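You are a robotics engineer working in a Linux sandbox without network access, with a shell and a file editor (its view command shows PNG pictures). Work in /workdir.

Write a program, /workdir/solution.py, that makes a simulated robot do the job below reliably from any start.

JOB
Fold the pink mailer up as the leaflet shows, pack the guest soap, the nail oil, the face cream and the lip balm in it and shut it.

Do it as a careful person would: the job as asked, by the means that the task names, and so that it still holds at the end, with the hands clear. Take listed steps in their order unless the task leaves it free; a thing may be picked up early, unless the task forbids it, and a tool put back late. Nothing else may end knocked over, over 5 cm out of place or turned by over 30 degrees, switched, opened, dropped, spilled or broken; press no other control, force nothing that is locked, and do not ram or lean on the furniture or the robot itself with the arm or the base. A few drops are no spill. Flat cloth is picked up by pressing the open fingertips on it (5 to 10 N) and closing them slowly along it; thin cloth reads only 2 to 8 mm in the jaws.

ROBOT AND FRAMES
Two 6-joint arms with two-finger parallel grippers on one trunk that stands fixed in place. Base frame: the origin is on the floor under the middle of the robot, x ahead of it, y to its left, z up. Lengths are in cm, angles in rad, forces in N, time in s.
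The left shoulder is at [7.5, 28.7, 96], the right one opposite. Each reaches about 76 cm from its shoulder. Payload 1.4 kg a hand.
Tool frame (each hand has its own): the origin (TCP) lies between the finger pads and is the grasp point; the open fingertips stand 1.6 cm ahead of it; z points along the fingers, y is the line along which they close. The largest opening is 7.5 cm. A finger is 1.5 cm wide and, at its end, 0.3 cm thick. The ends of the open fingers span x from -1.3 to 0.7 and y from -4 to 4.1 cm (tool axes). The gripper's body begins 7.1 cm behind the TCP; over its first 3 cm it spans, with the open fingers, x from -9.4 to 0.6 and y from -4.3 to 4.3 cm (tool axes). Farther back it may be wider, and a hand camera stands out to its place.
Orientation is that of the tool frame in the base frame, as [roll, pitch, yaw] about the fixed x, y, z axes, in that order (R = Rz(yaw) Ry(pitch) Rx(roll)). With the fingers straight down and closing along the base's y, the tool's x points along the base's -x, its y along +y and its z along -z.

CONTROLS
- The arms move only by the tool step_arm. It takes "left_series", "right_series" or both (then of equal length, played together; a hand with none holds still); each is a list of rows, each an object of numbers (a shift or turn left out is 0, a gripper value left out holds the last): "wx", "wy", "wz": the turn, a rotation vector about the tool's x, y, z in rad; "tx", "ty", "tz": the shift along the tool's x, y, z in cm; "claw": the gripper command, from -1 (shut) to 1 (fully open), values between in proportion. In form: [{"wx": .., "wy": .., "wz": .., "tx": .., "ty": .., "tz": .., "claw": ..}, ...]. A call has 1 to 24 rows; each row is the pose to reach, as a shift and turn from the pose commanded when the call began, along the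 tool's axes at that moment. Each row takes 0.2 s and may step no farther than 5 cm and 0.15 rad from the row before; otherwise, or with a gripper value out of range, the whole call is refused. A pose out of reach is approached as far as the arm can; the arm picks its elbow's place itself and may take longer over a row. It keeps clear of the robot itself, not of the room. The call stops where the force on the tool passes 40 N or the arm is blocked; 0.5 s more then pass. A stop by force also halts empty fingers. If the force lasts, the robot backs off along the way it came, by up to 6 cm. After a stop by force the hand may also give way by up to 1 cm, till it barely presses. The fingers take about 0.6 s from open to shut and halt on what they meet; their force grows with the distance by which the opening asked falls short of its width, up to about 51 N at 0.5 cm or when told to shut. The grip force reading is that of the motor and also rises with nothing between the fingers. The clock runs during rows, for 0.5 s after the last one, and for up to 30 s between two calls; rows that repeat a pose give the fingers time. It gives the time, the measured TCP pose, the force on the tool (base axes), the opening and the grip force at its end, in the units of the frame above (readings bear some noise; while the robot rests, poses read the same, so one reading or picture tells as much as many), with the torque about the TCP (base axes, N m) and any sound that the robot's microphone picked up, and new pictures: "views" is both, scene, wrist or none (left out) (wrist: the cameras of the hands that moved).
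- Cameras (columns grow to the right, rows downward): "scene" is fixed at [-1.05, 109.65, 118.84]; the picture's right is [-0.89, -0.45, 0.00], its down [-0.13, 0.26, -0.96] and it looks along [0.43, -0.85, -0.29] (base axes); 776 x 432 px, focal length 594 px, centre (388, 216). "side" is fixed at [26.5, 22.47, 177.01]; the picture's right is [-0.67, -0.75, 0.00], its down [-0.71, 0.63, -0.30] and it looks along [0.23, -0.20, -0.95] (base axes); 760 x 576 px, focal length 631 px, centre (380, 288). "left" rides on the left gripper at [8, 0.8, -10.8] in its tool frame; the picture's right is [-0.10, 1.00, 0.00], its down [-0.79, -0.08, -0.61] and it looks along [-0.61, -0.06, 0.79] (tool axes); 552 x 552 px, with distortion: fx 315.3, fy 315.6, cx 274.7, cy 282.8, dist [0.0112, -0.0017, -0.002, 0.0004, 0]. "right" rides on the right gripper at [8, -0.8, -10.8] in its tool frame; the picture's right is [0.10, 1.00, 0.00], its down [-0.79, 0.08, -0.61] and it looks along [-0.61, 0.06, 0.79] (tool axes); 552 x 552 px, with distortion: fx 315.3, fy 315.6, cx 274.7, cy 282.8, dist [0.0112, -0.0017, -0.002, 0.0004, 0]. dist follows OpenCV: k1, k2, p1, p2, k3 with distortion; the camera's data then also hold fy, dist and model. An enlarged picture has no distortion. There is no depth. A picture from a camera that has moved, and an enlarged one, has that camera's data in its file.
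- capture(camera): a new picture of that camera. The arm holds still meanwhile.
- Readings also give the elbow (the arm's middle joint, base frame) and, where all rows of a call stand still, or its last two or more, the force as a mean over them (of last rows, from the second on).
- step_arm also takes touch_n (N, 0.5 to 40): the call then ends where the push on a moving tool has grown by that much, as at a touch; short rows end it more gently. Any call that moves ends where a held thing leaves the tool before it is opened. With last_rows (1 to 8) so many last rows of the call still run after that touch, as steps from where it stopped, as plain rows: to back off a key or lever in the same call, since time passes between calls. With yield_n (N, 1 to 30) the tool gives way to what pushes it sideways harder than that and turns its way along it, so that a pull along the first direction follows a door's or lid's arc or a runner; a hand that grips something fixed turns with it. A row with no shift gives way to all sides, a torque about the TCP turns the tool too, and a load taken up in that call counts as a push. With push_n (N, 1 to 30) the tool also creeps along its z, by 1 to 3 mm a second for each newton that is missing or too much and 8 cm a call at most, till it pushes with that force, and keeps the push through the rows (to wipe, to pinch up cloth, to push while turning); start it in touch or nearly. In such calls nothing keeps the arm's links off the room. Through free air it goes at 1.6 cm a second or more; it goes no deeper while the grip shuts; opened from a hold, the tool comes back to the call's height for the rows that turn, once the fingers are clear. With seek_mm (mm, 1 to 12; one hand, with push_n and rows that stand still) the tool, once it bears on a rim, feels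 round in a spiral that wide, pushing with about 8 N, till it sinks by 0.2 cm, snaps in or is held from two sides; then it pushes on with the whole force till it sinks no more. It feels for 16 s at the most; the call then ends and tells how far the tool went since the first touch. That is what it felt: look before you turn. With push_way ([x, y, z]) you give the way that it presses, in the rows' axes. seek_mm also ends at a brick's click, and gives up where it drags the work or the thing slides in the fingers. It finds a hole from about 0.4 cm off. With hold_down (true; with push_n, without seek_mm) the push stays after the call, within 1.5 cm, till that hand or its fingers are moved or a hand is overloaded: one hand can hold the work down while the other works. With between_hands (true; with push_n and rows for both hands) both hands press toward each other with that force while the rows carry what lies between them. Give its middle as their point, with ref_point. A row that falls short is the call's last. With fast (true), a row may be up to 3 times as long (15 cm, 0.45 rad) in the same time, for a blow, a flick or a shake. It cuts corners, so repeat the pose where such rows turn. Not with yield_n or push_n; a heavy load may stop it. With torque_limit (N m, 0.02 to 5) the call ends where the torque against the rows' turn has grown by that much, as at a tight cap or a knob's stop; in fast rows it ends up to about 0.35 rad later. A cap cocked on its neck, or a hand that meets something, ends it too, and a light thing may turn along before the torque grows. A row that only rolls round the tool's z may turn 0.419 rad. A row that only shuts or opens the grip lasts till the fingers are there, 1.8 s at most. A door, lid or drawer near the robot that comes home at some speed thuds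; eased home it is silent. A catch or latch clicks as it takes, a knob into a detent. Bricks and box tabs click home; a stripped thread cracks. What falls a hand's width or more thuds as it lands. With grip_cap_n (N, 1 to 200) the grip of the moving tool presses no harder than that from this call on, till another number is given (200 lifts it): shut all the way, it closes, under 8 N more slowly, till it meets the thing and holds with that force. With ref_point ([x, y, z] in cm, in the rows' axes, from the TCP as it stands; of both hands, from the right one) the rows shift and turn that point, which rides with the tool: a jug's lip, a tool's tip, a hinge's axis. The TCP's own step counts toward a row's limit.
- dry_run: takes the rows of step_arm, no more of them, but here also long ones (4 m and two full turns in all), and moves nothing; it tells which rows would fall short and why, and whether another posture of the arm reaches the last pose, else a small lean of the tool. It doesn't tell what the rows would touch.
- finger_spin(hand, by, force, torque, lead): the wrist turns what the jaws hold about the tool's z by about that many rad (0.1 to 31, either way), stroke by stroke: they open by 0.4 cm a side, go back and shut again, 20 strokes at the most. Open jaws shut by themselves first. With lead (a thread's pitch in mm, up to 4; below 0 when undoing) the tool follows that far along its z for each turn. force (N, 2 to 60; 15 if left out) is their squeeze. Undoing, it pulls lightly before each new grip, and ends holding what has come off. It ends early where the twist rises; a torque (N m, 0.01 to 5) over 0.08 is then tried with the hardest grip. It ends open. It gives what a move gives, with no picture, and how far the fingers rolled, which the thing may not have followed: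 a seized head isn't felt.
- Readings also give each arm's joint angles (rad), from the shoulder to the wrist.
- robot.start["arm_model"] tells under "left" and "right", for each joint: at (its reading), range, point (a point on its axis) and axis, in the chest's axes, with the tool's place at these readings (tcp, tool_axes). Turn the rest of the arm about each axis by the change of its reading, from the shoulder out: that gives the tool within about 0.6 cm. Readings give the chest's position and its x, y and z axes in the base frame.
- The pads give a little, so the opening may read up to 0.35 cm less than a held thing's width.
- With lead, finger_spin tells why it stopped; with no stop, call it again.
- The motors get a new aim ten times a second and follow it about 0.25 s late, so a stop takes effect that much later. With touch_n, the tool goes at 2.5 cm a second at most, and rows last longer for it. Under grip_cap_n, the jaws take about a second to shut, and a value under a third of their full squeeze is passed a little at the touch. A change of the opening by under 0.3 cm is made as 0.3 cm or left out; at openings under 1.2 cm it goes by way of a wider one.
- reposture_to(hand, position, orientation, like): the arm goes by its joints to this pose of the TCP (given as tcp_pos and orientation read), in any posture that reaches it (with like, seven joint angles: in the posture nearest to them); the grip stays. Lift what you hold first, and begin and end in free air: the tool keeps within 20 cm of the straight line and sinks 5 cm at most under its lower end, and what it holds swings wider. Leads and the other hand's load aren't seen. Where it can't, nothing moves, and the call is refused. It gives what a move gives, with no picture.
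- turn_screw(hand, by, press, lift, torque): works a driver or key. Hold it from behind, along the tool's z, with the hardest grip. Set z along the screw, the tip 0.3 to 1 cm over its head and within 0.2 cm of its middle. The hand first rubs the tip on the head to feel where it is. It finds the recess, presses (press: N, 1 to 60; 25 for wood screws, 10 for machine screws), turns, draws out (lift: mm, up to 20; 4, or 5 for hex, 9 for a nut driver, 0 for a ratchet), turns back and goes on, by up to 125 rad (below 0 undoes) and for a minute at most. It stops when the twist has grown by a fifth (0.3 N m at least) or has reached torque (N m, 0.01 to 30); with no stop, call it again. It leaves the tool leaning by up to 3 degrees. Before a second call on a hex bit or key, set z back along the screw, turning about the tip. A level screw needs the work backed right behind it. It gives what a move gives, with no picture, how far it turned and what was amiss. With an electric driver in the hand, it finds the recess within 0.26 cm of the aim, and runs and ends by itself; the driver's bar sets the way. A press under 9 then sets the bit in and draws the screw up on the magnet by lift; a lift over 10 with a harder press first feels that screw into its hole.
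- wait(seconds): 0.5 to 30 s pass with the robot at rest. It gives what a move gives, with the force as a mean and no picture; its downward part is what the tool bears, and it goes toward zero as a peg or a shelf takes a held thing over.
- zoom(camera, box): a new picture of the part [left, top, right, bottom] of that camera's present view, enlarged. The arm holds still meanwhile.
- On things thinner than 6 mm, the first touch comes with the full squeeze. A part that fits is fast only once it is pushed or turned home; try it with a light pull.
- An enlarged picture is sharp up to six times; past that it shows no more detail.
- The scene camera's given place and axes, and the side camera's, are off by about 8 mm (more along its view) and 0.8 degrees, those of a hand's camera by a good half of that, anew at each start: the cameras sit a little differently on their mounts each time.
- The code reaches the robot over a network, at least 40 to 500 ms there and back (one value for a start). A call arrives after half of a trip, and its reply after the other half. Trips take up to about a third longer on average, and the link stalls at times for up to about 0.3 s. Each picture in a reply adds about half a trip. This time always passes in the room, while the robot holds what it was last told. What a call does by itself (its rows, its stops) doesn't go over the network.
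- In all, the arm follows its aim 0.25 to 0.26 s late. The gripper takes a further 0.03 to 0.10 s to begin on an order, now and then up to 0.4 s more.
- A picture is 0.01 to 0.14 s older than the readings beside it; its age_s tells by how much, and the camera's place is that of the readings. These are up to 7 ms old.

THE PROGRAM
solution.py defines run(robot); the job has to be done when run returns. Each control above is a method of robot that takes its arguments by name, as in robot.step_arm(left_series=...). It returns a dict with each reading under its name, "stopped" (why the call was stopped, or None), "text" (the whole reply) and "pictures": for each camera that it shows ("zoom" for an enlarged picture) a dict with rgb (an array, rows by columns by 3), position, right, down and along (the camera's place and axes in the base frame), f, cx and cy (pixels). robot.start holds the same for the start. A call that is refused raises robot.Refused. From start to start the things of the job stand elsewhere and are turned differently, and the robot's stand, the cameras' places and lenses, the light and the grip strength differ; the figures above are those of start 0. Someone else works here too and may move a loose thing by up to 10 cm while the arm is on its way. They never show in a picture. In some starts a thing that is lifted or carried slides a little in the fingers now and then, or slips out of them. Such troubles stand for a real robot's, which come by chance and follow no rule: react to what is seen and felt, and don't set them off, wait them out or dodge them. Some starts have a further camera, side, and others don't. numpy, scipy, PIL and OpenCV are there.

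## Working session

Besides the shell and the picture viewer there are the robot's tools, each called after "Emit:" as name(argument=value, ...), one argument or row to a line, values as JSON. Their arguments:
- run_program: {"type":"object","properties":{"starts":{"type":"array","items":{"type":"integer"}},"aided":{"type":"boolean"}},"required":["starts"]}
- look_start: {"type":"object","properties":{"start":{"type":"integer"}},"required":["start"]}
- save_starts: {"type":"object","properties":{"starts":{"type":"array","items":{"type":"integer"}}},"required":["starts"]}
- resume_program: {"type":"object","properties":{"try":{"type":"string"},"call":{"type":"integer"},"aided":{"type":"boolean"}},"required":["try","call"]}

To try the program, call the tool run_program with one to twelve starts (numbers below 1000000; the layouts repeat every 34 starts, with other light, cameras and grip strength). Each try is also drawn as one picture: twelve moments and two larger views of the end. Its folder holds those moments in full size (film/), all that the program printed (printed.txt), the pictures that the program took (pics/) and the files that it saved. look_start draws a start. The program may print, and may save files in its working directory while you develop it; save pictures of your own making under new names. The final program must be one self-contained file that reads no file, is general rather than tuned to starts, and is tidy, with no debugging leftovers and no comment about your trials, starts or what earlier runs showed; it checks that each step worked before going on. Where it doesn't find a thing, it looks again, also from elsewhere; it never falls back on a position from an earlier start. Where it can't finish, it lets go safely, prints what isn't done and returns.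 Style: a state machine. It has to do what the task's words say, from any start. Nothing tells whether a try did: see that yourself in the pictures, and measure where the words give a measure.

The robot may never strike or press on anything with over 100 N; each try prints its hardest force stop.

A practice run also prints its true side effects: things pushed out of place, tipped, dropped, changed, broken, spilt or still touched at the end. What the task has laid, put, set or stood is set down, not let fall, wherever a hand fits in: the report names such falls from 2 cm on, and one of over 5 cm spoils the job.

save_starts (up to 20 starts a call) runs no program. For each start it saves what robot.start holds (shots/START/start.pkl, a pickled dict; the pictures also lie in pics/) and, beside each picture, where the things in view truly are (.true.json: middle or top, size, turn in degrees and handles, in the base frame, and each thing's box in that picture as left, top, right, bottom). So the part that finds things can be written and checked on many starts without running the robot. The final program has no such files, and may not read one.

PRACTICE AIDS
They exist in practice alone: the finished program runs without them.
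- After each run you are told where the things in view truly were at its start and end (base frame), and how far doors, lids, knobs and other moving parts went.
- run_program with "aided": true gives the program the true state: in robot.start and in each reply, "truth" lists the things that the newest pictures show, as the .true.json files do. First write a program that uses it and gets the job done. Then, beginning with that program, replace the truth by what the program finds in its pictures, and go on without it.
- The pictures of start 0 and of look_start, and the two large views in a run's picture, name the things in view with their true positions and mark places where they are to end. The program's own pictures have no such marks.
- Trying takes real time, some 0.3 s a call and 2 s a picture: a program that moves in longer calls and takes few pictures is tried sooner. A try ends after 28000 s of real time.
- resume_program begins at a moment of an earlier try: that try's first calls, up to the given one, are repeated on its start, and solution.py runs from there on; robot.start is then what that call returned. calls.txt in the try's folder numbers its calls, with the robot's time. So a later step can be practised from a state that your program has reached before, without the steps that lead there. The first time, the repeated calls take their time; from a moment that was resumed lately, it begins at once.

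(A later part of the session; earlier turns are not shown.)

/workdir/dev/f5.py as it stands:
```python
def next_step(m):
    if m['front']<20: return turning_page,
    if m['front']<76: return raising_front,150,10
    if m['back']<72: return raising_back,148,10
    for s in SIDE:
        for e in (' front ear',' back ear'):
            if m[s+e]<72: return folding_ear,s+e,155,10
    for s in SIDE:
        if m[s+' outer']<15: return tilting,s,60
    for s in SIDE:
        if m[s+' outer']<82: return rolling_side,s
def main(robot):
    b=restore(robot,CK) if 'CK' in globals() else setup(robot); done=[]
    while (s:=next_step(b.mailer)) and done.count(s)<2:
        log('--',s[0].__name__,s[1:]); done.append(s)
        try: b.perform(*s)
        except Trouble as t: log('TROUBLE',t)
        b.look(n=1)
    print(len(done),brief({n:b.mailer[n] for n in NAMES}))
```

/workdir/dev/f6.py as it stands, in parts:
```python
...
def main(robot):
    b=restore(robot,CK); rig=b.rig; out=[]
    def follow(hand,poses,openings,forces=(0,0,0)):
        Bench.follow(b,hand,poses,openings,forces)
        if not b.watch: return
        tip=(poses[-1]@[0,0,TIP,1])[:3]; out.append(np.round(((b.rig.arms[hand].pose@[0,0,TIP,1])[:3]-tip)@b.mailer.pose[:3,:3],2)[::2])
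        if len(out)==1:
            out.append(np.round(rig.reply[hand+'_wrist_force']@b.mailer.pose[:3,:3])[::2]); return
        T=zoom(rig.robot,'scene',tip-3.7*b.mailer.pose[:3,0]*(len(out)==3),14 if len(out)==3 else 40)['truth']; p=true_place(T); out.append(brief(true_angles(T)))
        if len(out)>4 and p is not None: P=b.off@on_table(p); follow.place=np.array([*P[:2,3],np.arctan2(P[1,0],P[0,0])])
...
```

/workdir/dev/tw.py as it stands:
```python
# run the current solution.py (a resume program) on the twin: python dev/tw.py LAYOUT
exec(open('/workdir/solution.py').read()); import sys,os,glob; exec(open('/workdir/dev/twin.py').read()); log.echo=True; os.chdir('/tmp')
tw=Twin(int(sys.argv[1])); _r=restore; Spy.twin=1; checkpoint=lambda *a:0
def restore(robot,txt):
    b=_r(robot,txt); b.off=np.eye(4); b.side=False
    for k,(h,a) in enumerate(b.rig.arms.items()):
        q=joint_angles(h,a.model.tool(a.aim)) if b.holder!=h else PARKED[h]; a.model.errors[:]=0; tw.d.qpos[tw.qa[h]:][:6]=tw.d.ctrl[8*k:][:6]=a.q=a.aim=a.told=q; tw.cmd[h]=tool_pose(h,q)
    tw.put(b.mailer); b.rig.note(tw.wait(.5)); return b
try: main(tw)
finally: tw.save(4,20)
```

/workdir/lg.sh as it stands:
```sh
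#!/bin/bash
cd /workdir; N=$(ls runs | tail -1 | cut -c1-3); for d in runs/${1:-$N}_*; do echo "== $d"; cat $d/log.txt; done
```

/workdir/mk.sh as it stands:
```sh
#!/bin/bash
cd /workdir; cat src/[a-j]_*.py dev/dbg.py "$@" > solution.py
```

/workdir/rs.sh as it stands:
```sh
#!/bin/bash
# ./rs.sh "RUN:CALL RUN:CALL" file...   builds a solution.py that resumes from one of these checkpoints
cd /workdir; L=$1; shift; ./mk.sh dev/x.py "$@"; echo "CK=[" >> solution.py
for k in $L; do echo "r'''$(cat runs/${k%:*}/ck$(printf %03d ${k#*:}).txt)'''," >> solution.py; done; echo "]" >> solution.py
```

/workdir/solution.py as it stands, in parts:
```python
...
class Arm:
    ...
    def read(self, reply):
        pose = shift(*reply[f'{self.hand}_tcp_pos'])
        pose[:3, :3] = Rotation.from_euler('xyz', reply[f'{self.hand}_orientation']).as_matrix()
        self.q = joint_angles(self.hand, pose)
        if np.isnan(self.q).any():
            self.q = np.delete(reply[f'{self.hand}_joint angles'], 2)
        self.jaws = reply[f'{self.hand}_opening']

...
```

```bash
cd /workdir && sed -i 's/forces=(0,0,0))/forces=np.zeros((1,3)))/' dev/x.py && ./rs.sh "013_start4:43" dev/f5.py && time timeout 550 python dev/tw.py 4 2>&1 | grep -v 'track\|CHECK' | cut -c1-200 | tail -40
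```

```text
   plan right -0.36 [-7.7,-13.2,2.4] up[-6,-4,7] cam[-5,8,0] hold [1.7,9.5,0.6] up[-6,-2,8] cam[-7,-3,-7] 6.5 call 95
      103 r (41.46 17.20 2.6) [0.1] front=86 back=80 lfe=88 lbe=86 rfe=156 err [-0.3 -0.6 -0.3] jaw 0
      106 r (41.38 17.21 2.2) [0.1] front=86 back=80 lfe=89 lbe=86 rfe=89 err [ 0.  -0.   0.1] jaw 0
260s  true (41.38 17.21 2.2) front=86 back=80 lfe=89 lbe=86 rfe=89 missing 0 
     fit (0.00 0.01 -0.0) front=-2 lid=1
-- folding_ear ('right back ear', 155, 10)
   plan right -0.82 [8.1,-13.2,2.4] up[-2,-9,4] cam[-10,0,-3] hold [0.3,12.5,0.4] up[-1,3,10] cam[2,-9,3] 6.7 call 109
      116 r (41.34 17.22 2.0) [0.1] front=85 back=67 lfe=88 lbe=86 rfe=89 rbe=149 err [ 1.1 -1.2  0.3] jaw 0
      119 r (41.47 17.24 2.8) [0.1] front=85 back=80 lfe=88 lbe=86 rfe=89 rbe=84 err [ 0. -0.  0.] jaw 0
294s  true (41.47 17.24 2.8) front=85 back=80 lfe=88 lbe=86 rfe=89 rbe=84 missing 0 
     fit (-0.00 0.01 -0.0) rbe=-2 rw=1
-- tilting ('left', 60)
   plan left -0.00 [-5.9,-3.1,3.0] up[-1,0,10] cam[0,10,0] call 122
      128 l (41.51 17.25 2.8) [0.1] front=85 back=80 lfe=88 lbe=86 rfe=89 rbe=84 err [ 0.   0.1 -0. ] jaw 0.18
      130 l (41.56 21.74 1.7) [8.9] front=84 back=80 lfe=88 lbe=86 lo=47 lt=5 li=4 rfe=90 rbe=84 err [ 0.3 -0.4  0.8] jaw 0.18
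      133 l (41.50 17.62 3.6) [0.1] front=85 back=80 lfe=88 lbe=86 lo=34 rfe=89 rbe=84 err [-0.2  0.1  0.1] jaw 3.5
      135 l (41.50 17.62 3.6) [0.1] front=85 back=80 lfe=88 lbe=86 lo=34 rfe=89 rbe=84 err [-0.  0.  0.] jaw 3.5
326s  true (41.50 17.62 3.6) front=85 back=80 lfe=88 lbe=86 lo=34 rfe=89 rbe=84 missing 0 
     fit (-0.01 -0.00 -0.0) lbe=2
-- tilting ('right', 60)
   plan left -0.21 [-6.0,-5.7,3.4] up[-1,5,8] cam[0,8,-5] call 138
      141 l (41.41 17.49 3.4) [0.1] front=85 back=79 lfe=88 lbe=86 lo=34 rfe=89 rbe=84 err [-0.1 -0.2  0.1] jaw 0.18
      143 l (41.87 13.13 4.2) [8.9] front=84 back=80 lfe=88 lbe=86 lo=34 rfe=89 rbe=83 ro=51 rt=5 ri=3 err [0.1 0.  0.9] jaw 0.17
      146 l (41.56 17.61 3.8) [0.1] front=85 back=80 lfe=88 lbe=86 lo=34 rfe=89 rbe=84 ro=35 err [ 0.2 -0.1  0.3] jaw 3.5
      148 l (41.56 17.61 3.8) [0.1] front=85 back=80 lfe=88 lbe=86 lo=34 rfe=89 rbe=84 ro=35 err [-0.  0.  0.] jaw 3.5
346s  true (41.56 17.61 3.8) front=85 back=80 lfe=88 lbe=86 lo=34 rfe=89 rbe=84 ro=35 missing 0 
     fit (-0.06 0.02 -0.1) lbe=-2 rfe=2 rbe=1 ro=1
-- rolling_side ('left',)
   plan left -0.59 [-0.8,21.3,4.9] up[-3,5,8] cam[-9,-2,-3] hold [1.6,-2.7,0.6] up[-5,-4,8] cam[-6,-5,-6] 2.0 call 151
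      159 l (41.57 17.57 3.8) [0.1] front=85 back=85 lfe=88 lbe=88 lo=88 lt=108 li=54 rfe=89 rbe=84 ro=35 err [ 1.  -0.2  1.9] jaw 1.45
      162 l (41.55 17.55 3.6) [0.1] front=85 back=80 lfe=88 lbe=86 lo=50 lt=56 li=37 rfe=89 rbe=84 ro=35 err [0.  0.2 0. ] jaw 4.0
379s  true (41.55 17.55 3.6) front=85 back=80 lfe=88 lbe=86 lo=50 lt=56 li=37 rfe=89 rbe=84 ro=35 missing 0 
     fit (0.04 0.01 -0.1) front=-2 lfe=-1 lt=-2 rfe=2
-- rolling_side ('left',)
   plan left -0.57 [-0.8,12.4,7.9] up[-3,4,9] cam[-9,-1,-3] hold [0.6,-3.5,0.6] up[-4,-5,8] cam[-5,-6,-6] 2.2 call 165
      172 l (41.56 17.54 3.6) [0.1] front=85 back=80 lfe=88 lbe=86 lt=64 li=39 rfe=89 rbe=84 ro=35 err [0.6 5.6 2.2] jaw 0.15
TROUBLE the left hand has lost the card
404s  true (41.48 17.43 2.8) front=85 back=80 lfe=88 lbe=86 lo=47 lt=56 li=37 rfe=89 rbe=84 ro=35 missing 0 
     fit (0.03 -0.03 -0.0) front=-2 rfe=2
11 front=85 back=80 lfe=88 lbe=86 lo=47 lt=56 li=37 rfe=89 rbe=84 ro=35
real	1m4.119s
user	1m19.838s
sys	0m1.718s
```

```bash
cd /workdir && sed -i 's/done.count(s)<2:/done.count(s)<(1 if s[0] is rolling_side else 2):/' dev/f5.py && ./mk.sh dev/x.py dev/f5.py && python -c "exec(open('solution.py').read())"
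```

```text
(no output)
```

Emit:
run_program(
  starts=[4,15,0,2,18],
  aided=true,
)

```text
start 4: the program ran to its end; ended at 483 s after 220 calls; force stops 0; side effects: gift is still touched; gift left side is still touched; picture: runs/034_start4/film.png
truly, at the start (base frame, cm): pink mailer middle [42.2, 14.6, 74.1], turned -95.0 degrees; guest soap middle [43.9, -30.7, 75.6], turned 105.0 degrees; pink mailer inside top [42.6, 14.6, 74.3], turned -95.0 degrees; nail oil middle [51.5, -20.0, 75.8], turned 105.0 degrees; face cream middle [41.7, -22.2, 75.9], turned 105.0 degrees; lip balm middle [53.7, -28.4, 75.4], turned 105.0 degrees; pink mailer front wall middle [33.7, 15.3, 74.1], turned to 0.0 degrees (shut 90.0, open 0.0); pink mailer right front ear middle [32.9, 3.8, 74.1], turned to -0.0 degrees (shut 90.0, open 0.0); pink mailer right outer wall middle [41.3, 2.4, 74.1], turned to -0.0 degrees (shut 90.0, open 0.0); pink mailer right wall top middle [41.0, -0.9, 74.1], turned to 0.0 degrees (shut 90.0, open 0.0); pink mailer left front ear middle [34.8, 26.7, 74.1], turned to -0.0 degrees (shut 90.0, open 0.0); pink mailer right inner wall middle [40.7, -4.0, 74.1], turned to 0.0 degrees (shut 90.0, open 0.0); pink mailer back wall middle [50.8, 13.9, 74.1], turned to -0.0 degrees (shut 90.0, open 0.0); pink mailer right back ear middle [49.7, 2.5, 74.1], turned to 0.0 degrees (shut 90.0, open 0.0); pink mailer left outer wall middle [43.2, 26.8, 74.1], turned to -0.0 degrees (shut 90.0, open 0.0); pink mailer left wall top middle [43.5, 30.0, 74.1], turned to 0.0 degrees (shut 90.0, open 0.0)
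truly, at the end (base frame, cm): pink mailer middle [38.5, 13.8, 74.1], turned -78.0 degrees; guest soap middle [43.9, -30.7, 75.6], turned 105.0 degrees; pink mailer inside top [38.9, 13.9, 74.3], turned -78.0 degrees; nail oil middle [51.5, -20.0, 75.8], turned 105.0 degrees; face cream middle [41.7, -22.2, 75.9], turned 105.0 degrees; lip balm middle [53.7, -28.4, 75.4], turned 105.0 degrees; pink mailer left front ear middle [32.5, 21.2, 77.6], turned to 100.1 degrees (shut 90.0, open 0.0); pink mailer left outer wall middle [35.9, 25.7, 74.1], turned to -0.0 degrees (shut 90.0, open 0.0); pink mailer left back ear middle [40.9, 23.4, 77.6], turned to 92.6 degrees (shut 90.0, open 0.0); pink mailer left wall top middle [35.2, 28.9, 74.2], turned to 0.2 degrees (shut 90.0, open 0.0); pink mailer front wall middle [32.0, 12.4, 76.8], turned to 69.4 degrees (shut 90.0, open 0.0); pink mailer back wall middle [45.1, 15.2, 76.9], turned to 68.3 degrees (shut 90.0, open 0.0); pink mailer left inner wall middle [34.6, 32.0, 74.2], turned to -0.2 degrees (shut 90.0, open 0.0); pink mailer left lid wing middle [45.8, 25.9, 84.8], turned to 1.4 degrees (shut 90.0, open 0.0); pink mailer right lid wing middle [50.3, 5.7, 84.8], turned to 0.0 degrees (shut 90.0, open 0.0); pink mailer right front ear middle [36.1, 4.5, 77.6], turned to 100.9 degrees (shut 90.0, open 0.0)
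truly, parts that move: pink mailer front wall turns from 90 (shut) to 0 (open) degrees: 0 at the start, -1.2 to 136 on the way, 69.4 at the end; pink mailer right front ear turns from 90 (shut) to 0 (open) degrees: -0 at the start, -2.4 to 168.6 on the way, 100.9 at the end; pink mailer right outer wall turns from 90 (shut) to 0 (open) degrees: -0 at the start, -0.1 to 0.3 on the way, -0 at the end; pink mailer right wall top turns from 90 (shut) to 0 (open) degrees: 0 at the start, -0.2 to 0.2 on the way, 0.1 at the end; pink mailer left front ear turns from 90 (shut) to 0 (open) degrees: -0 at the start, -1.9 to 167.6 on the way, 100.1 at the end; pink mailer right inner wall turns from 90 (shut) to 0 (open) degrees: 0 at the start, -0.1 to 0.2 on the way, 0.2 at the end; pink mailer back wall turns from 90 (shut) to 0 (open) degrees: -0 at the start, -0 to 81 on the way, 68.3 at the end; pink mailer right back ear turns from 90 (shut) to 0 (open) degrees: 0 at the start, -6.7 to 0 on the way, -1.2 at the end
9 front=69 back=68 lid=1 tuck=-2 lfe=100 lbe=93 lw=1 rfe=101 rbe=2 rw=2

start 15: the program ran to its end; ended at 192 s after 96 calls; force stops 0; side effects: none; picture: runs/034_start15/film.png
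truly, at the start (base frame, cm): pink mailer middle [35.4, 8.7, 74.1], turned -89.0 degrees; guest soap middle [44.9, -35.0, 75.6], turned 157.0 degrees; pink mailer inside top [35.8, 8.7, 74.3], turned -89.0 degrees; nail oil middle [41.0, -22.5, 75.8], turned 157.0 degrees; face cream middle [36.9, -31.6, 75.9], turned 157.0 degrees; lip balm middle [49.1, -25.8, 75.4], turned 157.0 degrees; pink mailer front wall middle [26.9, 8.5, 74.1], turned to 0.0 degrees (shut 90.0, open 0.0); pink mailer right front ear middle [27.3, -3.0, 74.1], turned to -0.0 degrees (shut 90.0, open 0.0); gift goods board middle [43.0, -28.7, 74.3], turned 157.0 degrees; pink mailer right outer wall middle [35.8, -3.5, 74.1], turned to -0.0 degrees (shut 90.0, open 0.0); pink mailer right wall top middle [35.8, -6.8, 74.1], turned to 0.0 degrees (shut 90.0, open 0.0); pink mailer left front ear middle [26.7, 20.0, 74.1], turned to -0.0 degrees (shut 90.0, open 0.0); pink mailer right inner wall middle [35.9, -9.9, 74.1], turned to 0.0 degrees (shut 90.0, open 0.0); pink mailer back wall middle [44.0, 8.9, 74.1], turned to -0.0 degrees (shut 90.0, open 0.0); pink mailer left outer wall middle [35.1, 21.0, 74.1], turned to -0.0 degrees (shut 90.0, open 0.0); pink mailer right back ear middle [44.2, -2.5, 74.1], turned to 0.0 degrees (shut 90.0, open 0.0)
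truly, at the end (base frame, cm): pink mailer middle [35.4, 8.7, 74.2], turned -89.0 degrees; guest soap middle [44.9, -35.0, 75.6], turned 157.0 degrees; pink mailer inside top [35.8, 8.7, 74.3], turned -89.0 degrees; nail oil middle [41.0, -22.5, 75.8], turned 157.0 degrees; face cream middle [36.9, -31.6, 75.9], turned 157.0 degrees; lip balm middle [49.1, -25.8, 75.4], turned 157.0 degrees; pink mailer front wall middle [26.9, 8.5, 74.2], turned to -0.0 degrees (shut 90.0, open 0.0); pink mailer left front ear middle [26.7, 20.0, 74.2], turned to 0.0 degrees (shut 90.0, open 0.0); pink mailer left outer wall middle [35.1, 21.0, 74.2], turned to 0.0 degrees (shut 90.0, open 0.0); pink mailer back wall middle [44.0, 8.9, 74.2], turned to -0.0 degrees (shut 90.0, open 0.0); pink mailer right front ear middle [27.3, -3.0, 74.2], turned to -0.0 degrees (shut 90.0, open 0.0); pink mailer left wall top middle [35.0, 24.2, 74.2], turned to -0.0 degrees (shut 90.0, open 0.0); pink mailer right outer wall middle [35.8, -3.5, 74.2], turned to 0.0 degrees (shut 90.0, open 0.0); pink mailer left back ear middle [43.6, 20.4, 74.2], turned to 0.0 degrees (shut 90.0, open 0.0); pink mailer left inner wall middle [35.0, 27.4, 74.2], turned to -0.0 degrees (shut 90.0, open 0.0); pink mailer right wall top middle [35.8, -6.8, 74.2], turned to -0.0 degrees (shut 90.0, open 0.0)
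truly, parts that move: pink mailer front wall turns from 90 (shut) to 0 (open) degrees: 0 at the start, 0 to 0 on the way, -0 at the end; pink mailer right front ear turns from 90 (shut) to 0 (open) degrees: -0 at the start, -0 to -0 on the way, -0 at the end; pink mailer right outer wall turns from 90 (shut) to 0 (open) degrees: -0 at the start, -0 to -0 on the way, 0 at the end; pink mailer right wall top turns from 90 (shut) to 0 (open) degrees: 0 at the start, 0 to 0 on the way, -0 at the end; pink mailer left front ear turns from 90 (shut) to 0 (open) degrees: -0 at the start, -0 to -0 on the way, 0 at the end; pink mailer right inner wall turns from 90 (shut) to 0 (open) degrees: 0 at the start, 0 to 0 on the way, 0 at the end; pink mailer back wall turns from 90 (shut) to 0 (open) degrees: -0 at the start, -0 to -0 on the way, -0 at the end; pink mailer left outer wall turns from 90 (shut) to 0 (open) degrees: -0 at the start, -0 to -0 on the way, 0 at the end
2 lw=1

start 0: the program ran to its end; ended at 209 s after 97 calls; force stops 0; side effects: none; picture: runs/034_start0/film.png
truly, at the start (base frame, cm): pink mailer middle [38.8, 15.2, 74.1], turned -89.0 degrees; guest soap middle [48.0, -21.3, 75.6], turned 52.0 degrees; pink mailer inside top [39.2, 15.3, 74.3], turned -89.0 degrees; nail oil middle [61.1, -20.9, 75.8], turned 52.0 degrees; face cream middle [53.5, -14.5, 75.9], turned 52.0 degrees; lip balm middle [55.7, -27.7, 75.4], turned 52.0 degrees; pink mailer right front ear middle [30.6, 3.6, 74.1], turned to -0.0 degrees (shut 90.0, open 0.0); pink mailer front wall middle [30.3, 15.1, 74.1], turned to 0.0 degrees (shut 90.0, open 0.0); pink mailer right outer wall middle [39.0, 3.0, 74.1], turned to -0.0 degrees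 (shut 90.0, open 0.0); pink mailer right wall top middle [39.1, -0.2, 74.1], turned to 0.0 degrees (shut 90.0, open 0.0); pink mailer right inner wall middle [39.2, -3.4, 74.1], turned to 0.0 degrees (shut 90.0, open 0.0); pink mailer left front ear middle [30.2, 26.6, 74.1], turned to -0.0 degrees (shut 90.0, open 0.0); pink mailer right back ear middle [47.4, 3.9, 74.1], turned to 0.0 degrees (shut 90.0, open 0.0); pink mailer back wall middle [47.4, 15.4, 74.1], turned to -0.0 degrees (shut 90.0, open 0.0); pink mailer left outer wall middle [38.6, 27.5, 74.1], turned to -0.0 degrees (shut 90.0, open 0.0); pink mailer left wall top middle [38.5, 30.7, 74.1], turned to 0.0 degrees (shut 90.0, open 0.0)
truly, at the end (base frame, cm): pink mailer middle [39.2, 15.4, 74.2], turned -90.0 degrees; guest soap middle [48.0, -21.3, 75.6], turned 52.0 degrees; pink mailer inside top [39.6, 15.4, 74.3], turned -90.0 degrees; nail oil middle [61.1, -20.9, 75.8], turned 52.0 degrees; face cream middle [53.5, -14.5, 75.9], turned 52.0 degrees; lip balm middle [55.7, -27.7, 75.4], turned 52.0 degrees; pink mailer front wall middle [30.7, 15.3, 74.2], turned to -0.1 degrees (shut 90.0, open 0.0); pink mailer right front ear middle [30.9, 3.8, 74.2], turned to -0.0 degrees (shut 90.0, open 0.0); pink mailer right outer wall middle [39.3, 3.1, 74.2], turned to 0.0 degrees (shut 90.0, open 0.0); pink mailer right wall top middle [39.4, -0.1, 74.2], turned to 0.0 degrees (shut 90.0, open 0.0); pink mailer back wall middle [47.8, 15.4, 74.2], turned to 0.0 degrees (shut 90.0, open 0.0); pink mailer right inner wall middle [39.4, -3.3, 74.2], turned to 0.0 degrees (shut 90.0, open 0.0); pink mailer right back ear middle [47.8, 4.0, 74.2], turned to 0.1 degrees (shut 90.0, open 0.0);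 pink mailer left front ear middle [30.7, 26.8, 74.2], turned to 0.0 degrees (shut 90.0, open 0.0); pink mailer left outer wall middle [39.1, 27.6, 74.2], turned to -0.0 degrees (shut 90.0, open 0.0); pink mailer left wall top middle [39.1, 30.9, 74.2], turned to 0.0 degrees (shut 90.0, open 0.0)
truly, parts that move: pink mailer right front ear turns from 90 (shut) to 0 (open) degrees: -0 at the start, -0 to -0 on the way, -0 at the end; pink mailer front wall turns from 90 (shut) to 0 (open) degrees: 0 at the start, -0.2 to 0 on the way, -0.1 at the end; pink mailer right outer wall turns from 90 (shut) to 0 (open) degrees: -0 at the start, -0 to -0 on the way, 0 at the end; pink mailer right wall top turns from 90 (shut) to 0 (open) degrees: 0 at the start, 0 to 0 on the way, 0 at the end; pink mailer right inner wall turns from 90 (shut) to 0 (open) degrees: 0 at the start, 0 to 0 on the way, 0 at the end; pink mailer left front ear turns from 90 (shut) to 0 (open) degrees: -0 at the start, -0.1 to -0 on the way, 0 at the end; pink mailer right back ear turns from 90 (shut) to 0 (open) degrees: 0 at the start, 0 to 0.1 on the way, 0.1 at the end; pink mailer back wall turns from 90 (shut) to 0 (open) degrees: -0 at the start, -0 to 0.1 on the way, 0 at the end
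2 rw=1

start 2: the program ran to its end; ended at 594 s after 262 calls; force stops 0; side effects: gift is still touched; picture: runs/034_start2/film.png
truly, at the start (base frame, cm): pink mailer middle [42.3, 26.3, 74.1], turned -96.0 degrees; guest soap middle [40.2, -17.2, 75.6], turned 58.0 degrees; pink mailer inside top [42.7, 26.3, 74.3], turned -96.0 degrees; nail oil middle [53.1, -15.4, 75.8], turned 58.0 degrees; face cream middle [44.7, -9.9, 75.9], turned 58.0 degrees; lip balm middle [48.5, -22.8, 75.4], turned 58.0 degrees; pink mailer right front ear middle [32.8, 15.8, 74.1], turned to -0.0 degrees (shut 90.0, open 0.0); pink mailer right wall top middle [40.7, 10.9, 74.1], turned to 0.0 degrees (shut 90.0, open 0.0); pink mailer right inner wall middle [40.4, 7.7, 74.1], turned to 0.0 degrees (shut 90.0, open 0.0); pink mailer right outer wall middle [41.1, 14.1, 74.1], turned to -0.0 degrees (shut 90.0, open 0.0); pink mailer front wall middle [33.9, 27.2, 74.1], turned to 0.0 degrees (shut 90.0, open 0.0); pink mailer right back ear middle [49.5, 14.0, 74.1], turned to 0.0 degrees (shut 90.0, open 0.0); pink mailer back wall middle [50.9, 25.4, 74.1], turned to -0.0 degrees (shut 90.0, open 0.0); pink mailer right lid wing middle [58.2, 14.2, 74.1], turned to 0.0 degrees (shut 90.0, open 0.0); pink mailer left front ear middle [35.2, 38.6, 74.1], turned to -0.0 degrees (shut 90.0, open 0.0); pink mailer left outer wall middle [43.6, 38.5, 74.1], turned to -0.0 degrees (shut 90.0, open 0.0)
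truly, at the end (base frame, cm): pink mailer middle [42.7, 26.2, 74.1], turned -98.0 degrees; guest soap middle [40.2, -17.2, 75.6], turned 58.0 degrees; pink mailer inside top [43.1, 26.1, 74.3], turned -98.0 degrees; nail oil middle [53.1, -15.4, 75.8], turned 58.0 degrees; face cream middle [44.7, -9.9, 75.9], turned 58.0 degrees; lip balm middle [48.5, -22.8, 75.4], turned 58.0 degrees; pink mailer front wall middle [36.7, 27.0, 77.0], turned to 81.5 degrees (shut 90.0, open 0.0); pink mailer left front ear middle [40.4, 35.3, 77.3], turned to 97.3 degrees (shut 90.0, open 0.0); pink mailer back wall middle [49.5, 25.2, 76.8], turned to 65.9 degrees (shut 90.0, open 0.0); pink mailer left back ear middle [48.4, 34.4, 77.7], turned to 92.6 degrees (shut 90.0, open 0.0); pink mailer right lid wing middle [48.6, 14.9, 85.0], turned to 1.1 degrees (shut 90.0, open 0.0); pink mailer right front ear middle [37.9, 18.2, 77.3], turned to 99.0 degrees (shut 90.0, open 0.0); pink mailer left outer wall middle [44.4, 38.3, 74.2], turned to 0.3 degrees (shut 90.0, open 0.0); pink mailer right back ear middle [46.0, 17.0, 77.7], turned to 97.6 degrees (shut 90.0, open 0.0); pink mailer lid middle [50.1, 25.2, 84.9], turned to 30.3 degrees (shut 90.0, open 0.0); pink mailer right outer wall middle [41.0, 14.1, 74.2], turned to 0.1 degrees (shut 90.0, open 0.0)
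truly, parts that move: pink mailer right front ear turns from 90 (shut) to 0 (open) degrees: -0 at the start, -10.4 to 165.6 on the way, 99 at the end; pink mailer right wall top turns from 90 (shut) to 0 (open) degrees: 0 at the start, -0.2 to 0.2 on the way, -0.2 at the end; pink mailer right inner wall turns from 90 (shut) to 0 (open) degrees: 0 at the start, -0.1 to 0.2 on the way, 0.1 at the end; pink mailer right outer wall turns from 90 (shut) to 0 (open) degrees: -0 at the start, -0.5 to 1.8 on the way, 0.1 at the end; pink mailer front wall turns from 90 (shut) to 0 (open) degrees: 0 at the start, -1.4 to 141.4 on the way, 81.5 at the end; pink mailer right back ear turns from 90 (shut) to 0 (open) degrees: 0 at the start, -9 to 163.1 on the way, 97.6 at the end; pink mailer back wall turns from 90 (shut) to 0 (open) degrees: -0 at the start, -0 to 140.4 on the way, 65.9 at the end; pink mailer right lid wing turns from 90 (shut) to 0 (open) degrees: 0 at the start, 0 to 7 on the way, 1.1 at the end
9 front=82 back=66 lid=30 lfe=97 lbe=93 rfe=99 rbe=98 rw=1

start 18: the program ran to its end; ended at 517 s after 240 calls; force stops 0; side effects: none; picture: runs/034_start18/film.png
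truly, at the start (base frame, cm): pink mailer middle [33.6, 25.7, 74.1], turned -81.0 degrees; guest soap middle [31.3, -7.9, 75.6], turned 0.0 degrees; pink mailer inside top [34.0, 25.8, 74.3], turned -81.0 degrees; nail oil middle [39.7, -17.9, 75.8], turned 0.0 degrees; face cream middle [40.0, -7.9, 75.9], turned 0.0 degrees; lip balm middle [31.0, -17.9, 75.4], turned 0.0 degrees; pink mailer right outer wall middle [35.5, 13.6, 74.1], turned to -0.0 degrees (shut 90.0, open 0.0); pink mailer right wall top middle [36.1, 10.4, 74.1], turned to 0.0 degrees (shut 90.0, open 0.0); pink mailer right back ear middle [43.7, 15.7, 74.1], turned to 0.0 degrees (shut 90.0, open 0.0); pink mailer right front ear middle [27.1, 13.0, 74.1], turned to -0.0 degrees (shut 90.0, open 0.0); pink mailer back wall middle [42.1, 27.1, 74.1], turned to -0.0 degrees (shut 90.0, open 0.0); pink mailer front wall middle [25.2, 24.4, 74.1], turned to 0.0 degrees (shut 90.0, open 0.0); gift goods board middle [35.5, -12.9, 74.3], turned 0.0 degrees; pink mailer right inner wall middle [36.6, 7.3, 74.1], turned to 0.0 degrees (shut 90.0, open 0.0); pink mailer right lid wing middle [52.1, 18.2, 74.1], turned to 0.0 degrees (shut 90.0, open 0.0); pink mailer lid middle [50.3, 28.4, 74.1], turned to -0.0 degrees (shut 90.0, open 0.0)
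truly, at the end (base frame, cm): pink mailer middle [45.5, 4.7, 74.2], turned -47.0 degrees; guest soap middle [31.3, -7.9, 75.6], turned 0.0 degrees; nail oil middle [39.7, -17.9, 75.8], turned 0.0 degrees; face cream middle [40.0, -7.9, 75.9], turned 0.0 degrees; lip balm middle [31.0, -17.9, 75.4], turned 0.0 degrees; pink mailer right wall top middle [56.0, -6.6, 74.2], turned to -0.1 degrees (shut 90.0, open 0.0); pink mailer right outer wall middle [53.8, -4.2, 74.2], turned to 0.0 degrees (shut 90.0, open 0.0); pink mailer right inner wall middle [58.2, -8.9, 74.2], turned to 0.1 degrees (shut 90.0, open 0.0); pink mailer right front ear middle [48.7, -7.9, 76.9], turned to -7.0 degrees (shut 90.0, open 0.0); pink mailer right lid wing middle [54.2, -1.3, 84.1], turned to -0.0 degrees (shut 90.0, open 0.0); pink mailer right back ear middle [57.6, 0.3, 76.9], turned to -1.1 degrees (shut 90.0, open 0.0); pink mailer left lid wing middle [39.9, 13.6, 83.8], turned to 9.8 degrees (shut 90.0, open 0.0); pink mailer lid middle [47.2, 6.3, 84.0], turned to 45.6 degrees (shut 90.0, open 0.0); pink mailer left back ear middle [41.9, 13.4, 77.1], turned to 95.4 degrees (shut 90.0, open 0.0); pink mailer front wall middle [41.1, 0.6, 77.0], turned to 83.3 degrees (shut 90.0, open 0.0); pink mailer back wall middle [49.7, 8.7, 77.1], turned to 86.5 degrees (shut 90.0, open 0.0)
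truly, parts that move: pink mailer right outer wall turns from 90 (shut) to 0 (open) degrees: -0 at the start, -0.3 to 0.6 on the way, 0 at the end; pink mailer right wall top turns from 90 (shut) to 0 (open) degrees: 0 at the start, -0.2 to 0.3 on the way, -0.1 at the end; pink mailer right back ear turns from 90 (shut) to 0 (open) degrees: 0 at the start, -6.2 to 0.1 on the way, -1.1 at the end; pink mailer right front ear turns from 90 (shut) to 0 (open) degrees: -0 at the start, -19 to -0 on the way, -7 at the end; pink mailer back wall turns from 90 (shut) to 0 (open) degrees: -0 at the start, -0 to 86.6 on the way, 86.5 at the end; pink mailer front wall turns from 90 (shut) to 0 (open) degrees: 0 at the start, -1.1 to 143.2 on the way, 83.3 at the end; pink mailer right inner wall turns from 90 (shut) to 0 (open) degrees: 0 at the start, -0.1 to 0.2 on the way, 0.1 at the end; pink mailer right lid wing turns from 90 (shut) to 0 (open) degrees: 0 at the start, -0.4 to 0.2 on the way, -0 at the end
^^
    return umr_maximum(a, axis, None, out, keepdims, initial, where)
ValueError: zero-size array to reduction operation maximum which has no identity
```

```bash
cd /workdir; ./lg.sh | grep -v 'track\|CHECK' | cut -c1-190 | head -150
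```

```text
== runs/034_start0
true (38.82 15.24 1.3) est (38.91 15.17 1.1) edge 26.25
-- turning_page ()
   plan left -0.37 [-8.4,3.3,0.5] up[-1,0,10] cam[0,10,0] hold [13.7,-3.3,0.6] up[-1,-7,7] cam[-1,-7,-7] 6.9 call 44
      49 l (38.83 15.24 1.5) [0.2]  err [-0.6  0.2 -0.2] jaw 7.5
      52 l (39.14 15.26 0.8) [0.2]  err [ 1.2 -0.1  0.4] jaw 2.63
      54 l (39.13 15.25 0.8) [0.2]  err [ 1.4 -0.2  0.6] jaw 0.0
      57 l (39.14 15.26 0.8) [0.2]  err [ 0.   0.  -0.1] jaw 0.0
      61 l (39.14 15.26 0.8) [0.2]  err [-0.2  0.  -0. ] jaw 0.0
      64 l (39.14 15.26 0.8) [0.2]  err [-0.  0. -0.] jaw 4.51
143s  true (39.23 15.19 0.6)  missing 6 
     fit (-0.01 0.00 0.3) 
-- turning_page ()
   plan left -0.42 [-8.4,3.6,0.5] up[-1,0,10] cam[0,-10,0] hold [13.4,-2.2,0.6] up[-2,-6,7] cam[-2,-7,-7] 5.2 call 70
      76 l (39.23 15.34 0.7) [0.2]  err [0.5 0.3 0. ] jaw 7.5
      79 l (39.21 15.33 0.6) [0.2]  err [ 1.5 -0.1  0.5] jaw 2.63
      81 l (39.21 15.33 0.6) [0.2]  err [ 1.7 -0.1  0.6] jaw 0.0
      84 l (39.23 15.37 0.7) [0.2]  err [-0.1  0.1  0. ] jaw 0.0
      88 l (39.24 15.36 0.4) [0.2]  err [-0.   0.1 -0.1] jaw 0.0
      91 l (39.24 15.36 0.4) [0.2]  err [-0. -0.  0.] jaw 4.51
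209s  true (39.33 15.29 0.2)  missing 6 
     fit (-0.03 -0.01 0.3) rw=1
== runs/034_start15
true (35.44 8.72 1.5) est (34.23 8.47 1.1) edge 21.25
-- turning_page ()
   plan left -0.37 [-8.5,6.6,0.7] up[-2,0,10] cam[0,10,0] hold [12.9,0.4,0.6] up[-1,-7,7] cam[-1,-7,-7] 6.1 call 44
      49 l (35.44 8.72 1.5) [0.2]  err [-0.6  0.3 -0.4] jaw 7.52
      52 l (35.43 8.71 1.6) [0.2]  err [ 1.3 -0.4  0.5] jaw 2.68
      54 l (35.43 8.71 1.6) [0.2]  err [ 1.3 -0.3  0.5] jaw 0.0
      57 l (35.44 8.72 1.5) [0.2]  err [-0.1  0.1 -0. ] jaw 0.0
      61 l (35.44 8.72 1.5) [0.2]  err [-0.1 -0.  -0.1] jaw 0.0
      64 l (35.44 8.72 1.5) [0.2]  err [ 0.  -0.1  0.1] jaw 4.48
132s  true (34.23 8.47 1.1)  missing 6 
     fit (0.00 0.02 0.0) 
-- turning_page ()
   plan left -0.38 [-8.4,6.0,0.7] up[-2,0,10] cam[0,10,0] hold [13.2,1.0,0.6] up[1,-7,7] cam[1,-7,-7] 5.5 call 70
      75 l (35.44 8.72 1.5) [0.2]  err [-0.6  0.3 -0.5] jaw 7.52
      78 l (35.43 8.71 1.6) [0.2]  err [ 1.3 -0.3  0.4] jaw 2.4
      80 l (35.43 8.71 1.6) [0.2]  err [ 1.2 -0.3  0.4] jaw 0.0
      83 l (35.44 8.72 1.5) [0.2]  err [-0.1  0.1  0. ] jaw 0.0
      87 l (35.44 8.72 1.5) [0.2]  err [-0.1 -0.  -0.1] jaw 0.0
      90 l (35.44 8.72 1.5) [0.2]  err [-0.1 -0.1 -0.1] jaw 4.52
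192s  true (34.23 8.47 1.1)  missing 6 
     fit (-0.00 -0.00 -0.0) 
== runs/034_start18
true (33.60 25.70 9.2) est (32.81 25.21 8.5) edge 20.0
-- turning_page ()
   plan left -0.49 [-8.4,-5.8,0.7] up[-2,0,10] cam[0,10,0] hold [12.1,-9.6,0.6] up[0,-7,7] cam[0,-7,-7] 4.9 call 45
      50 l (33.60 25.70 9.2) [0.2]  err [ 0.3  0.2 -0.1] jaw 7.5
      53 l (33.71 25.81 8.4) [0.3] back=1 err [ 1.3 -0.3  0.4] jaw 2.65
      55 l (33.70 25.79 8.5) [0.3] back=1 err [ 1.3 -0.4  0.4] jaw 0.0
      58 l (33.71 25.81 8.4) [0.3] back=1 err [-0.1  0.   0. ] jaw 0.0
      63 l (34.00 25.90 6.8) [0.2] back=2 err [0.  0.1 0. ] jaw 0.0
      66 l (34.00 25.90 6.8) [0.2] back=2 err [ 0.1  0.1 -0. ] jaw 4.51
138s  true (33.21 25.40 6.2) back=2 missing 6 
     fit (-0.03 -0.01 0.1) 
-- turning_page ()
   plan left -0.41 [-8.4,-5.0,0.5] up[-1,0,10] cam[0,10,0] hold [12.9,-11.8,0.6] up[0,-7,7] cam[-1,-7,-7] 6.3 call 72
      77 l (34.00 25.94 6.7) [0.3] back=2 err [ 0.4  0.  -0.1] jaw 7.5
      80 l (36.93 26.50 5.5) [5.2] front=6 back=57 lid=2 err [-0.2  0.   0.1] jaw 2.39
      82 l (38.80 26.70 5.0) [5.8] front=-1 back=78 lid=1 err [ 0.4 -0.   0.2] jaw 0.25
      85 l (35.50 26.40 5.4) [3.8] front=47 back=40 err [ 0.6 -0.1  0.9] jaw 0.25
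      89 l (34.30 26.50 6.8) [0.2] front=108 back=36 err [0.4 0.1 0.2] jaw 0.25
      92 l (34.76 26.60 7.9) [0.1] front=62 back=35 err [-0.   0.1 -0. ] jaw 4.49
198s  true (33.97 26.09 7.2) front=62 back=35 missing 6 
     fit (0.00 -0.01 0.2) front=3 back=2 lid=-2 lbe=3
-- raising_front (150, 10)
   plan right -0.38 [-8.2,-4.6,4.6] up[-3,-4,9] cam[1,-9,-4] hold [2.7,9.3,0.2] up[0,0,10] cam[-10,-1,0] 6.7 call 98
      104 r (34.78 26.60 8.1) [0.1] lfe=-10 rfe=-10 front=140 back=35 err [-0.7 -0.8 -0.1] jaw 2.46
      106 r (34.78 26.60 8.1) [0.1] rfe=-16 lfe=-16 front=142 back=35 err [-0.6 -0.8  0. ] jaw 2.46
      109 r (34.80 26.60 8.1) [0.1] lfe=-7 front=85 rfe=-7 back=35 err [-0.2 -0.3 -0.8] jaw 2.46
233s  true (34.01 26.09 7.4) lfe=-7 front=85 rfe=-7 back=35 missing 6 
     fit (-0.04 0.04 0.0) tuck=1
-- raising_back (148, 10)
   plan left -0.51 [18.1,10.5,6.5] up[0,0,10] cam[0,-10,0] hold [-1.8,-17.2,0.3] up[1,-1,10] cam[-7,7,1] 6.2 call 115
      123 l (34.67 26.57 8.3) [0.2] lw=11 lfe=-7 rfe=-7 rbe=-4 lid=12 err [0.2 0.2 0.1] jaw 2.51
      126 l (34.70 26.60 8.0) [0.2] rfe=-7 lw=2 rbe=-1 lid=1 lbe=-1 err [-0.  -0.1 -0.2] jaw 2.46
278s  true (33.91 26.09 7.3) rfe=-7 lw=2 rbe=-1 lid=1 lbe=-1 missing 6 
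     fit (-0.02 -0.00 0.5) back=-4 lid=-2 rbe=2
-- folding_ear ('left front ear', 155, 10)
      137 l (34.50 26.64 8.6) [0.2] front=85 rfe=-7 back=80 lfe=-7 rbe=-1 lid=1 err [-0.1 -0.  -0.2] jaw 0.23
      139 l (40.82 21.92 -9.6) [0.4] front=82 rfe=-7 back=79 lfe=-7 rbe=-1 lid=1 err [-0.2  0.  -0.1] jaw 0.23
      141 l (40.76 21.92 -9.6) [0.2] front=82 rfe=-7 back=78 lfe=-7 rbe=-1 err [-0.1 -0.1 -0.2] jaw 3.52
      143 l (40.77 21.92 -9.7) [0.2] front=82 rfe=-7 back=78 lfe=-7 rbe=-1 err [-0.  -0.1 -0.1] jaw 3.52
306s  true (39.93 21.35 -10.3) front=82 rfe=-7 back=78 lfe=-7 rbe=-1 missing 6 
     fit (-0.03 0.02 0.2) back=2 lid=-2 lbe=3 rw=-1
   plan left -0.43 [-8.2,13.0,2.7] up[-5,4,7] cam[2,-8,6] hold [-1.5,-11.2,0.4] up[-3,0,9] cam[-9,0,-3] 6.8 call 151
      158 l (41.84 21.19 -15.8) [0.1] rfe=-7 front=88 lfe=6 rbe=-1 lt=1 err [-1.4 -0.5 -0. ] jaw 0.0
      161 l (41.87 21.19 -15.8) [0.1] rfe=-7 lfe=6 rbe=-1 lt=1 front=85 err [-0.  -0.1 -0.2] jaw 0.0
349s  true (41.02 20.60 -16.4) rfe=-7 lfe=6 rbe=-1 lt=1 front=85 missing 6 
     fit (-0.01 0.02 -0.0) base=-1 back=1 lid=-2
-- folding_ear ('left front ear', 155, 10)
   plan left -0.25 [-7.2,13.4,2.1] up[-4,4,8] cam[-5,-8,2] hold [3.4,-11.2,0.6] up[-7,-1,8] cam[-7,-1,-7] 6.9 call 167
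      174 l (41.94 21.24 -15.9) [0.1] lfe=168 rbe=-1 front=74 rfe=-7 lt=1 err [-1.1 -0.5 -0.1] jaw 0.0
      177 l (41.93 21.23 -15.9) [0.1] rbe=-1 lfe=100 rfe=-7 lt=1 err [-0.2 -0.1 -0.2] jaw 0.0
383s  true (41.08 20.64 -16.6) rbe=-1 lfe=100 rfe=-7 lt=1 missing 6 
     fit (-0.23 0.11 -0.7) base=-2 back=-2 tuck=1 lfe=1 lbe=-1 lo=2 rfe=1 rw=-3
-- folding_ear ('left back ear', 155, 10)
      189 l (42.00 21.10 -17.5) [0.2] front=85 lfe=100 rfe=-7 back=76 rbe=-1 lbe=-1 err [ 0.4  0.  -0.1] jaw 0.23
      192 l (47.60 6.24 33.9) [0.5] front=82 lfe=100 rfe=-7 back=76 rbe=-1 err [-0.2  0.2  0.2] jaw 0.23
      194 l (47.58 6.20 33.4) [0.1] front=83 lfe=100 rfe=-7 back=76 rbe=-1 err [0.1 0.2 0.2] jaw 3.54
      196 l (47.58 6.20 33.4) [0.1] front=83 lfe=100 rfe=-7 back=76 rbe=-1 lw=1 err [-0.   0.3 -0.4] jaw 3.54
422s  true (46.56 5.55 32.8) front=83 lfe=100 rfe=-7 back=76 rbe=-1 lw=1 missing 6 
     fit (-0.02 0.11 0.3) front=3 back=1 lid=-2 lfe=-1 lbe=2 lw=-2
   plan left -0.32 [7.7,13.3,1.0] up[2,9,5] cam[-10,2,0] hold [-0.2,-3.7,0.5] up[-5,0,9] cam[-9,-1,-5] 6.4 call 204
      212 l (47.58 6.20 33.4) [0.1] lbe=160 front=83 back=68 lfe=100 rfe=-7 lw=1 lt=1 rbe=-1 err [ 1.  -0.1  0.4] jaw 0.0
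      215 l (47.58 6.20 33.4) [0.1] lt=1 front=83 lbe=96 back=68 rfe=-7 lfe=100 rbe=-1 err [-0.1  0.  -0.1] jaw 0.0
466s  true (46.56 5.55 32.8) lt=1 front=83 lbe=96 back=68 rfe=-7 lfe=100 rbe=-1 missing 6 
     fit (0.01 0.12 0.4) back=1 lid=-1 tuck=-1 lbe=1
-- raising_back (148, 10)
   plan left -0.45 [13.4,11.0,11.5] up[-2,6,8] cam[2,8,-5] hold [-1.0,-15.4,0.5] up[-2,-4,9] cam[4,8,5] 5.8 call 221
      228 l (45.43 4.73 42.8) [0.1] lw=25 rfe=-7 lfe=100 rbe=-1 lbe=96 err [1.2 0.7 0.2] jaw 2.46
      230 l (45.43 4.73 42.8) [0.1] lw=24 rfe=-7 lfe=100 rbe=-1 lbe=96 err [1.4 0.7 0.6] jaw 2.46
      233 l (45.44 4.73 42.9) [0.1] rfe=-7 rbe=-1 lw=10 front=83 back=87 lid=46 err [-0.1  0.1 -0.3] jaw 2.51
510s  true (44.40 4.10 42.3) rfe=-7 rbe=-1 lw=10 front=83 back=87 lid=46 missing 6 
     fit (0.03 0.08 -0.1) base=1 lid=-2 tuck=1 lt=-1 li=-1 ro=1
-- folding_ear ('right front ear', 155, 10)
Traceback (most recent call last):
  File "solution.py", line 1724, in run
    try: main(robot)
         ~~~~^^^^^^^
  File "solution.py", line 1741, in main
    try: b.perform(*s)
         ~~~~~~~~~^^^^
  File "solution.py", line 1591, in perform
    if goals and (self.mailer['front'] > 45 and self.carry(goals) or self.drag(goals)):
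                                                ~~~~~~~~~~^^^^^^^
  File "solution.py", line 1530, in carry
    choices.append((scores.max(), hand, scores.argmax()))
                    ~~~~~~~~~~^^
ValueError: zero-size array to reduction operation maximum which has no identity

== runs/034_start2
true (42.34 26.30 -5.9) est (42.11 26.82 -5.5) edge 30.5
-- turning_page ()
   plan left -0.90 [-8.4,-4.8,0.4] up[-1,0,10] cam[0,-10,0] hold [10.9,-8.3,0.7] up[-1,-8,6] cam[-1,-6,-8] 4.4 call 44
      49 l (42.37 26.29 -6.0) [0.2]  err [ 0.3  0.1 -0. ] jaw 7.5
      52 l (45.19 26.09 -6.5) [5.1] front=6 ro=2 back=59 err [-0.1 -0.1  0.2] jaw 2.41
      54 l (46.96 25.89 -6.4) [5.7] front=-1 back=79 err [0.2 0.1 0. ] jaw 0.24
      57 l (43.70 26.24 -6.1) [3.9] front=47 back=40 err [0.5 0.  0.8] jaw 0.24
      62 l (42.38 26.30 -6.1) [0.2] front=108 back=36 err [-0.  -0.1  0.2] jaw 0.24
      65 l (42.76 26.36 -5.3) [0.1] front=62 back=36 err [ 0.  -0.   0.1] jaw 4.49
151s  true (42.53 26.88 -5.0) front=62 back=36 missing 6 
     fit (-0.07 0.08 0.1) front=3
-- raising_front (150, 10)
   plan left -0.34 [-8.7,3.4,3.7] up[2,0,10] cam[0,10,0] hold [0.4,-13.9,0.6] up[4,-6,7] cam[4,-6,-7] 6.5 call 71
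      78 l (42.76 26.36 -5.3) [0.1] front=139 rfe=-5 lfe=-4 back=36 err [-0.4 -0.1  0.2] jaw 2.57
      80 l (42.76 26.36 -5.3) [0.1] front=140 rfe=-7 lfe=-7 back=36 err [-0.5 -0.1  0.5] jaw 2.57
```

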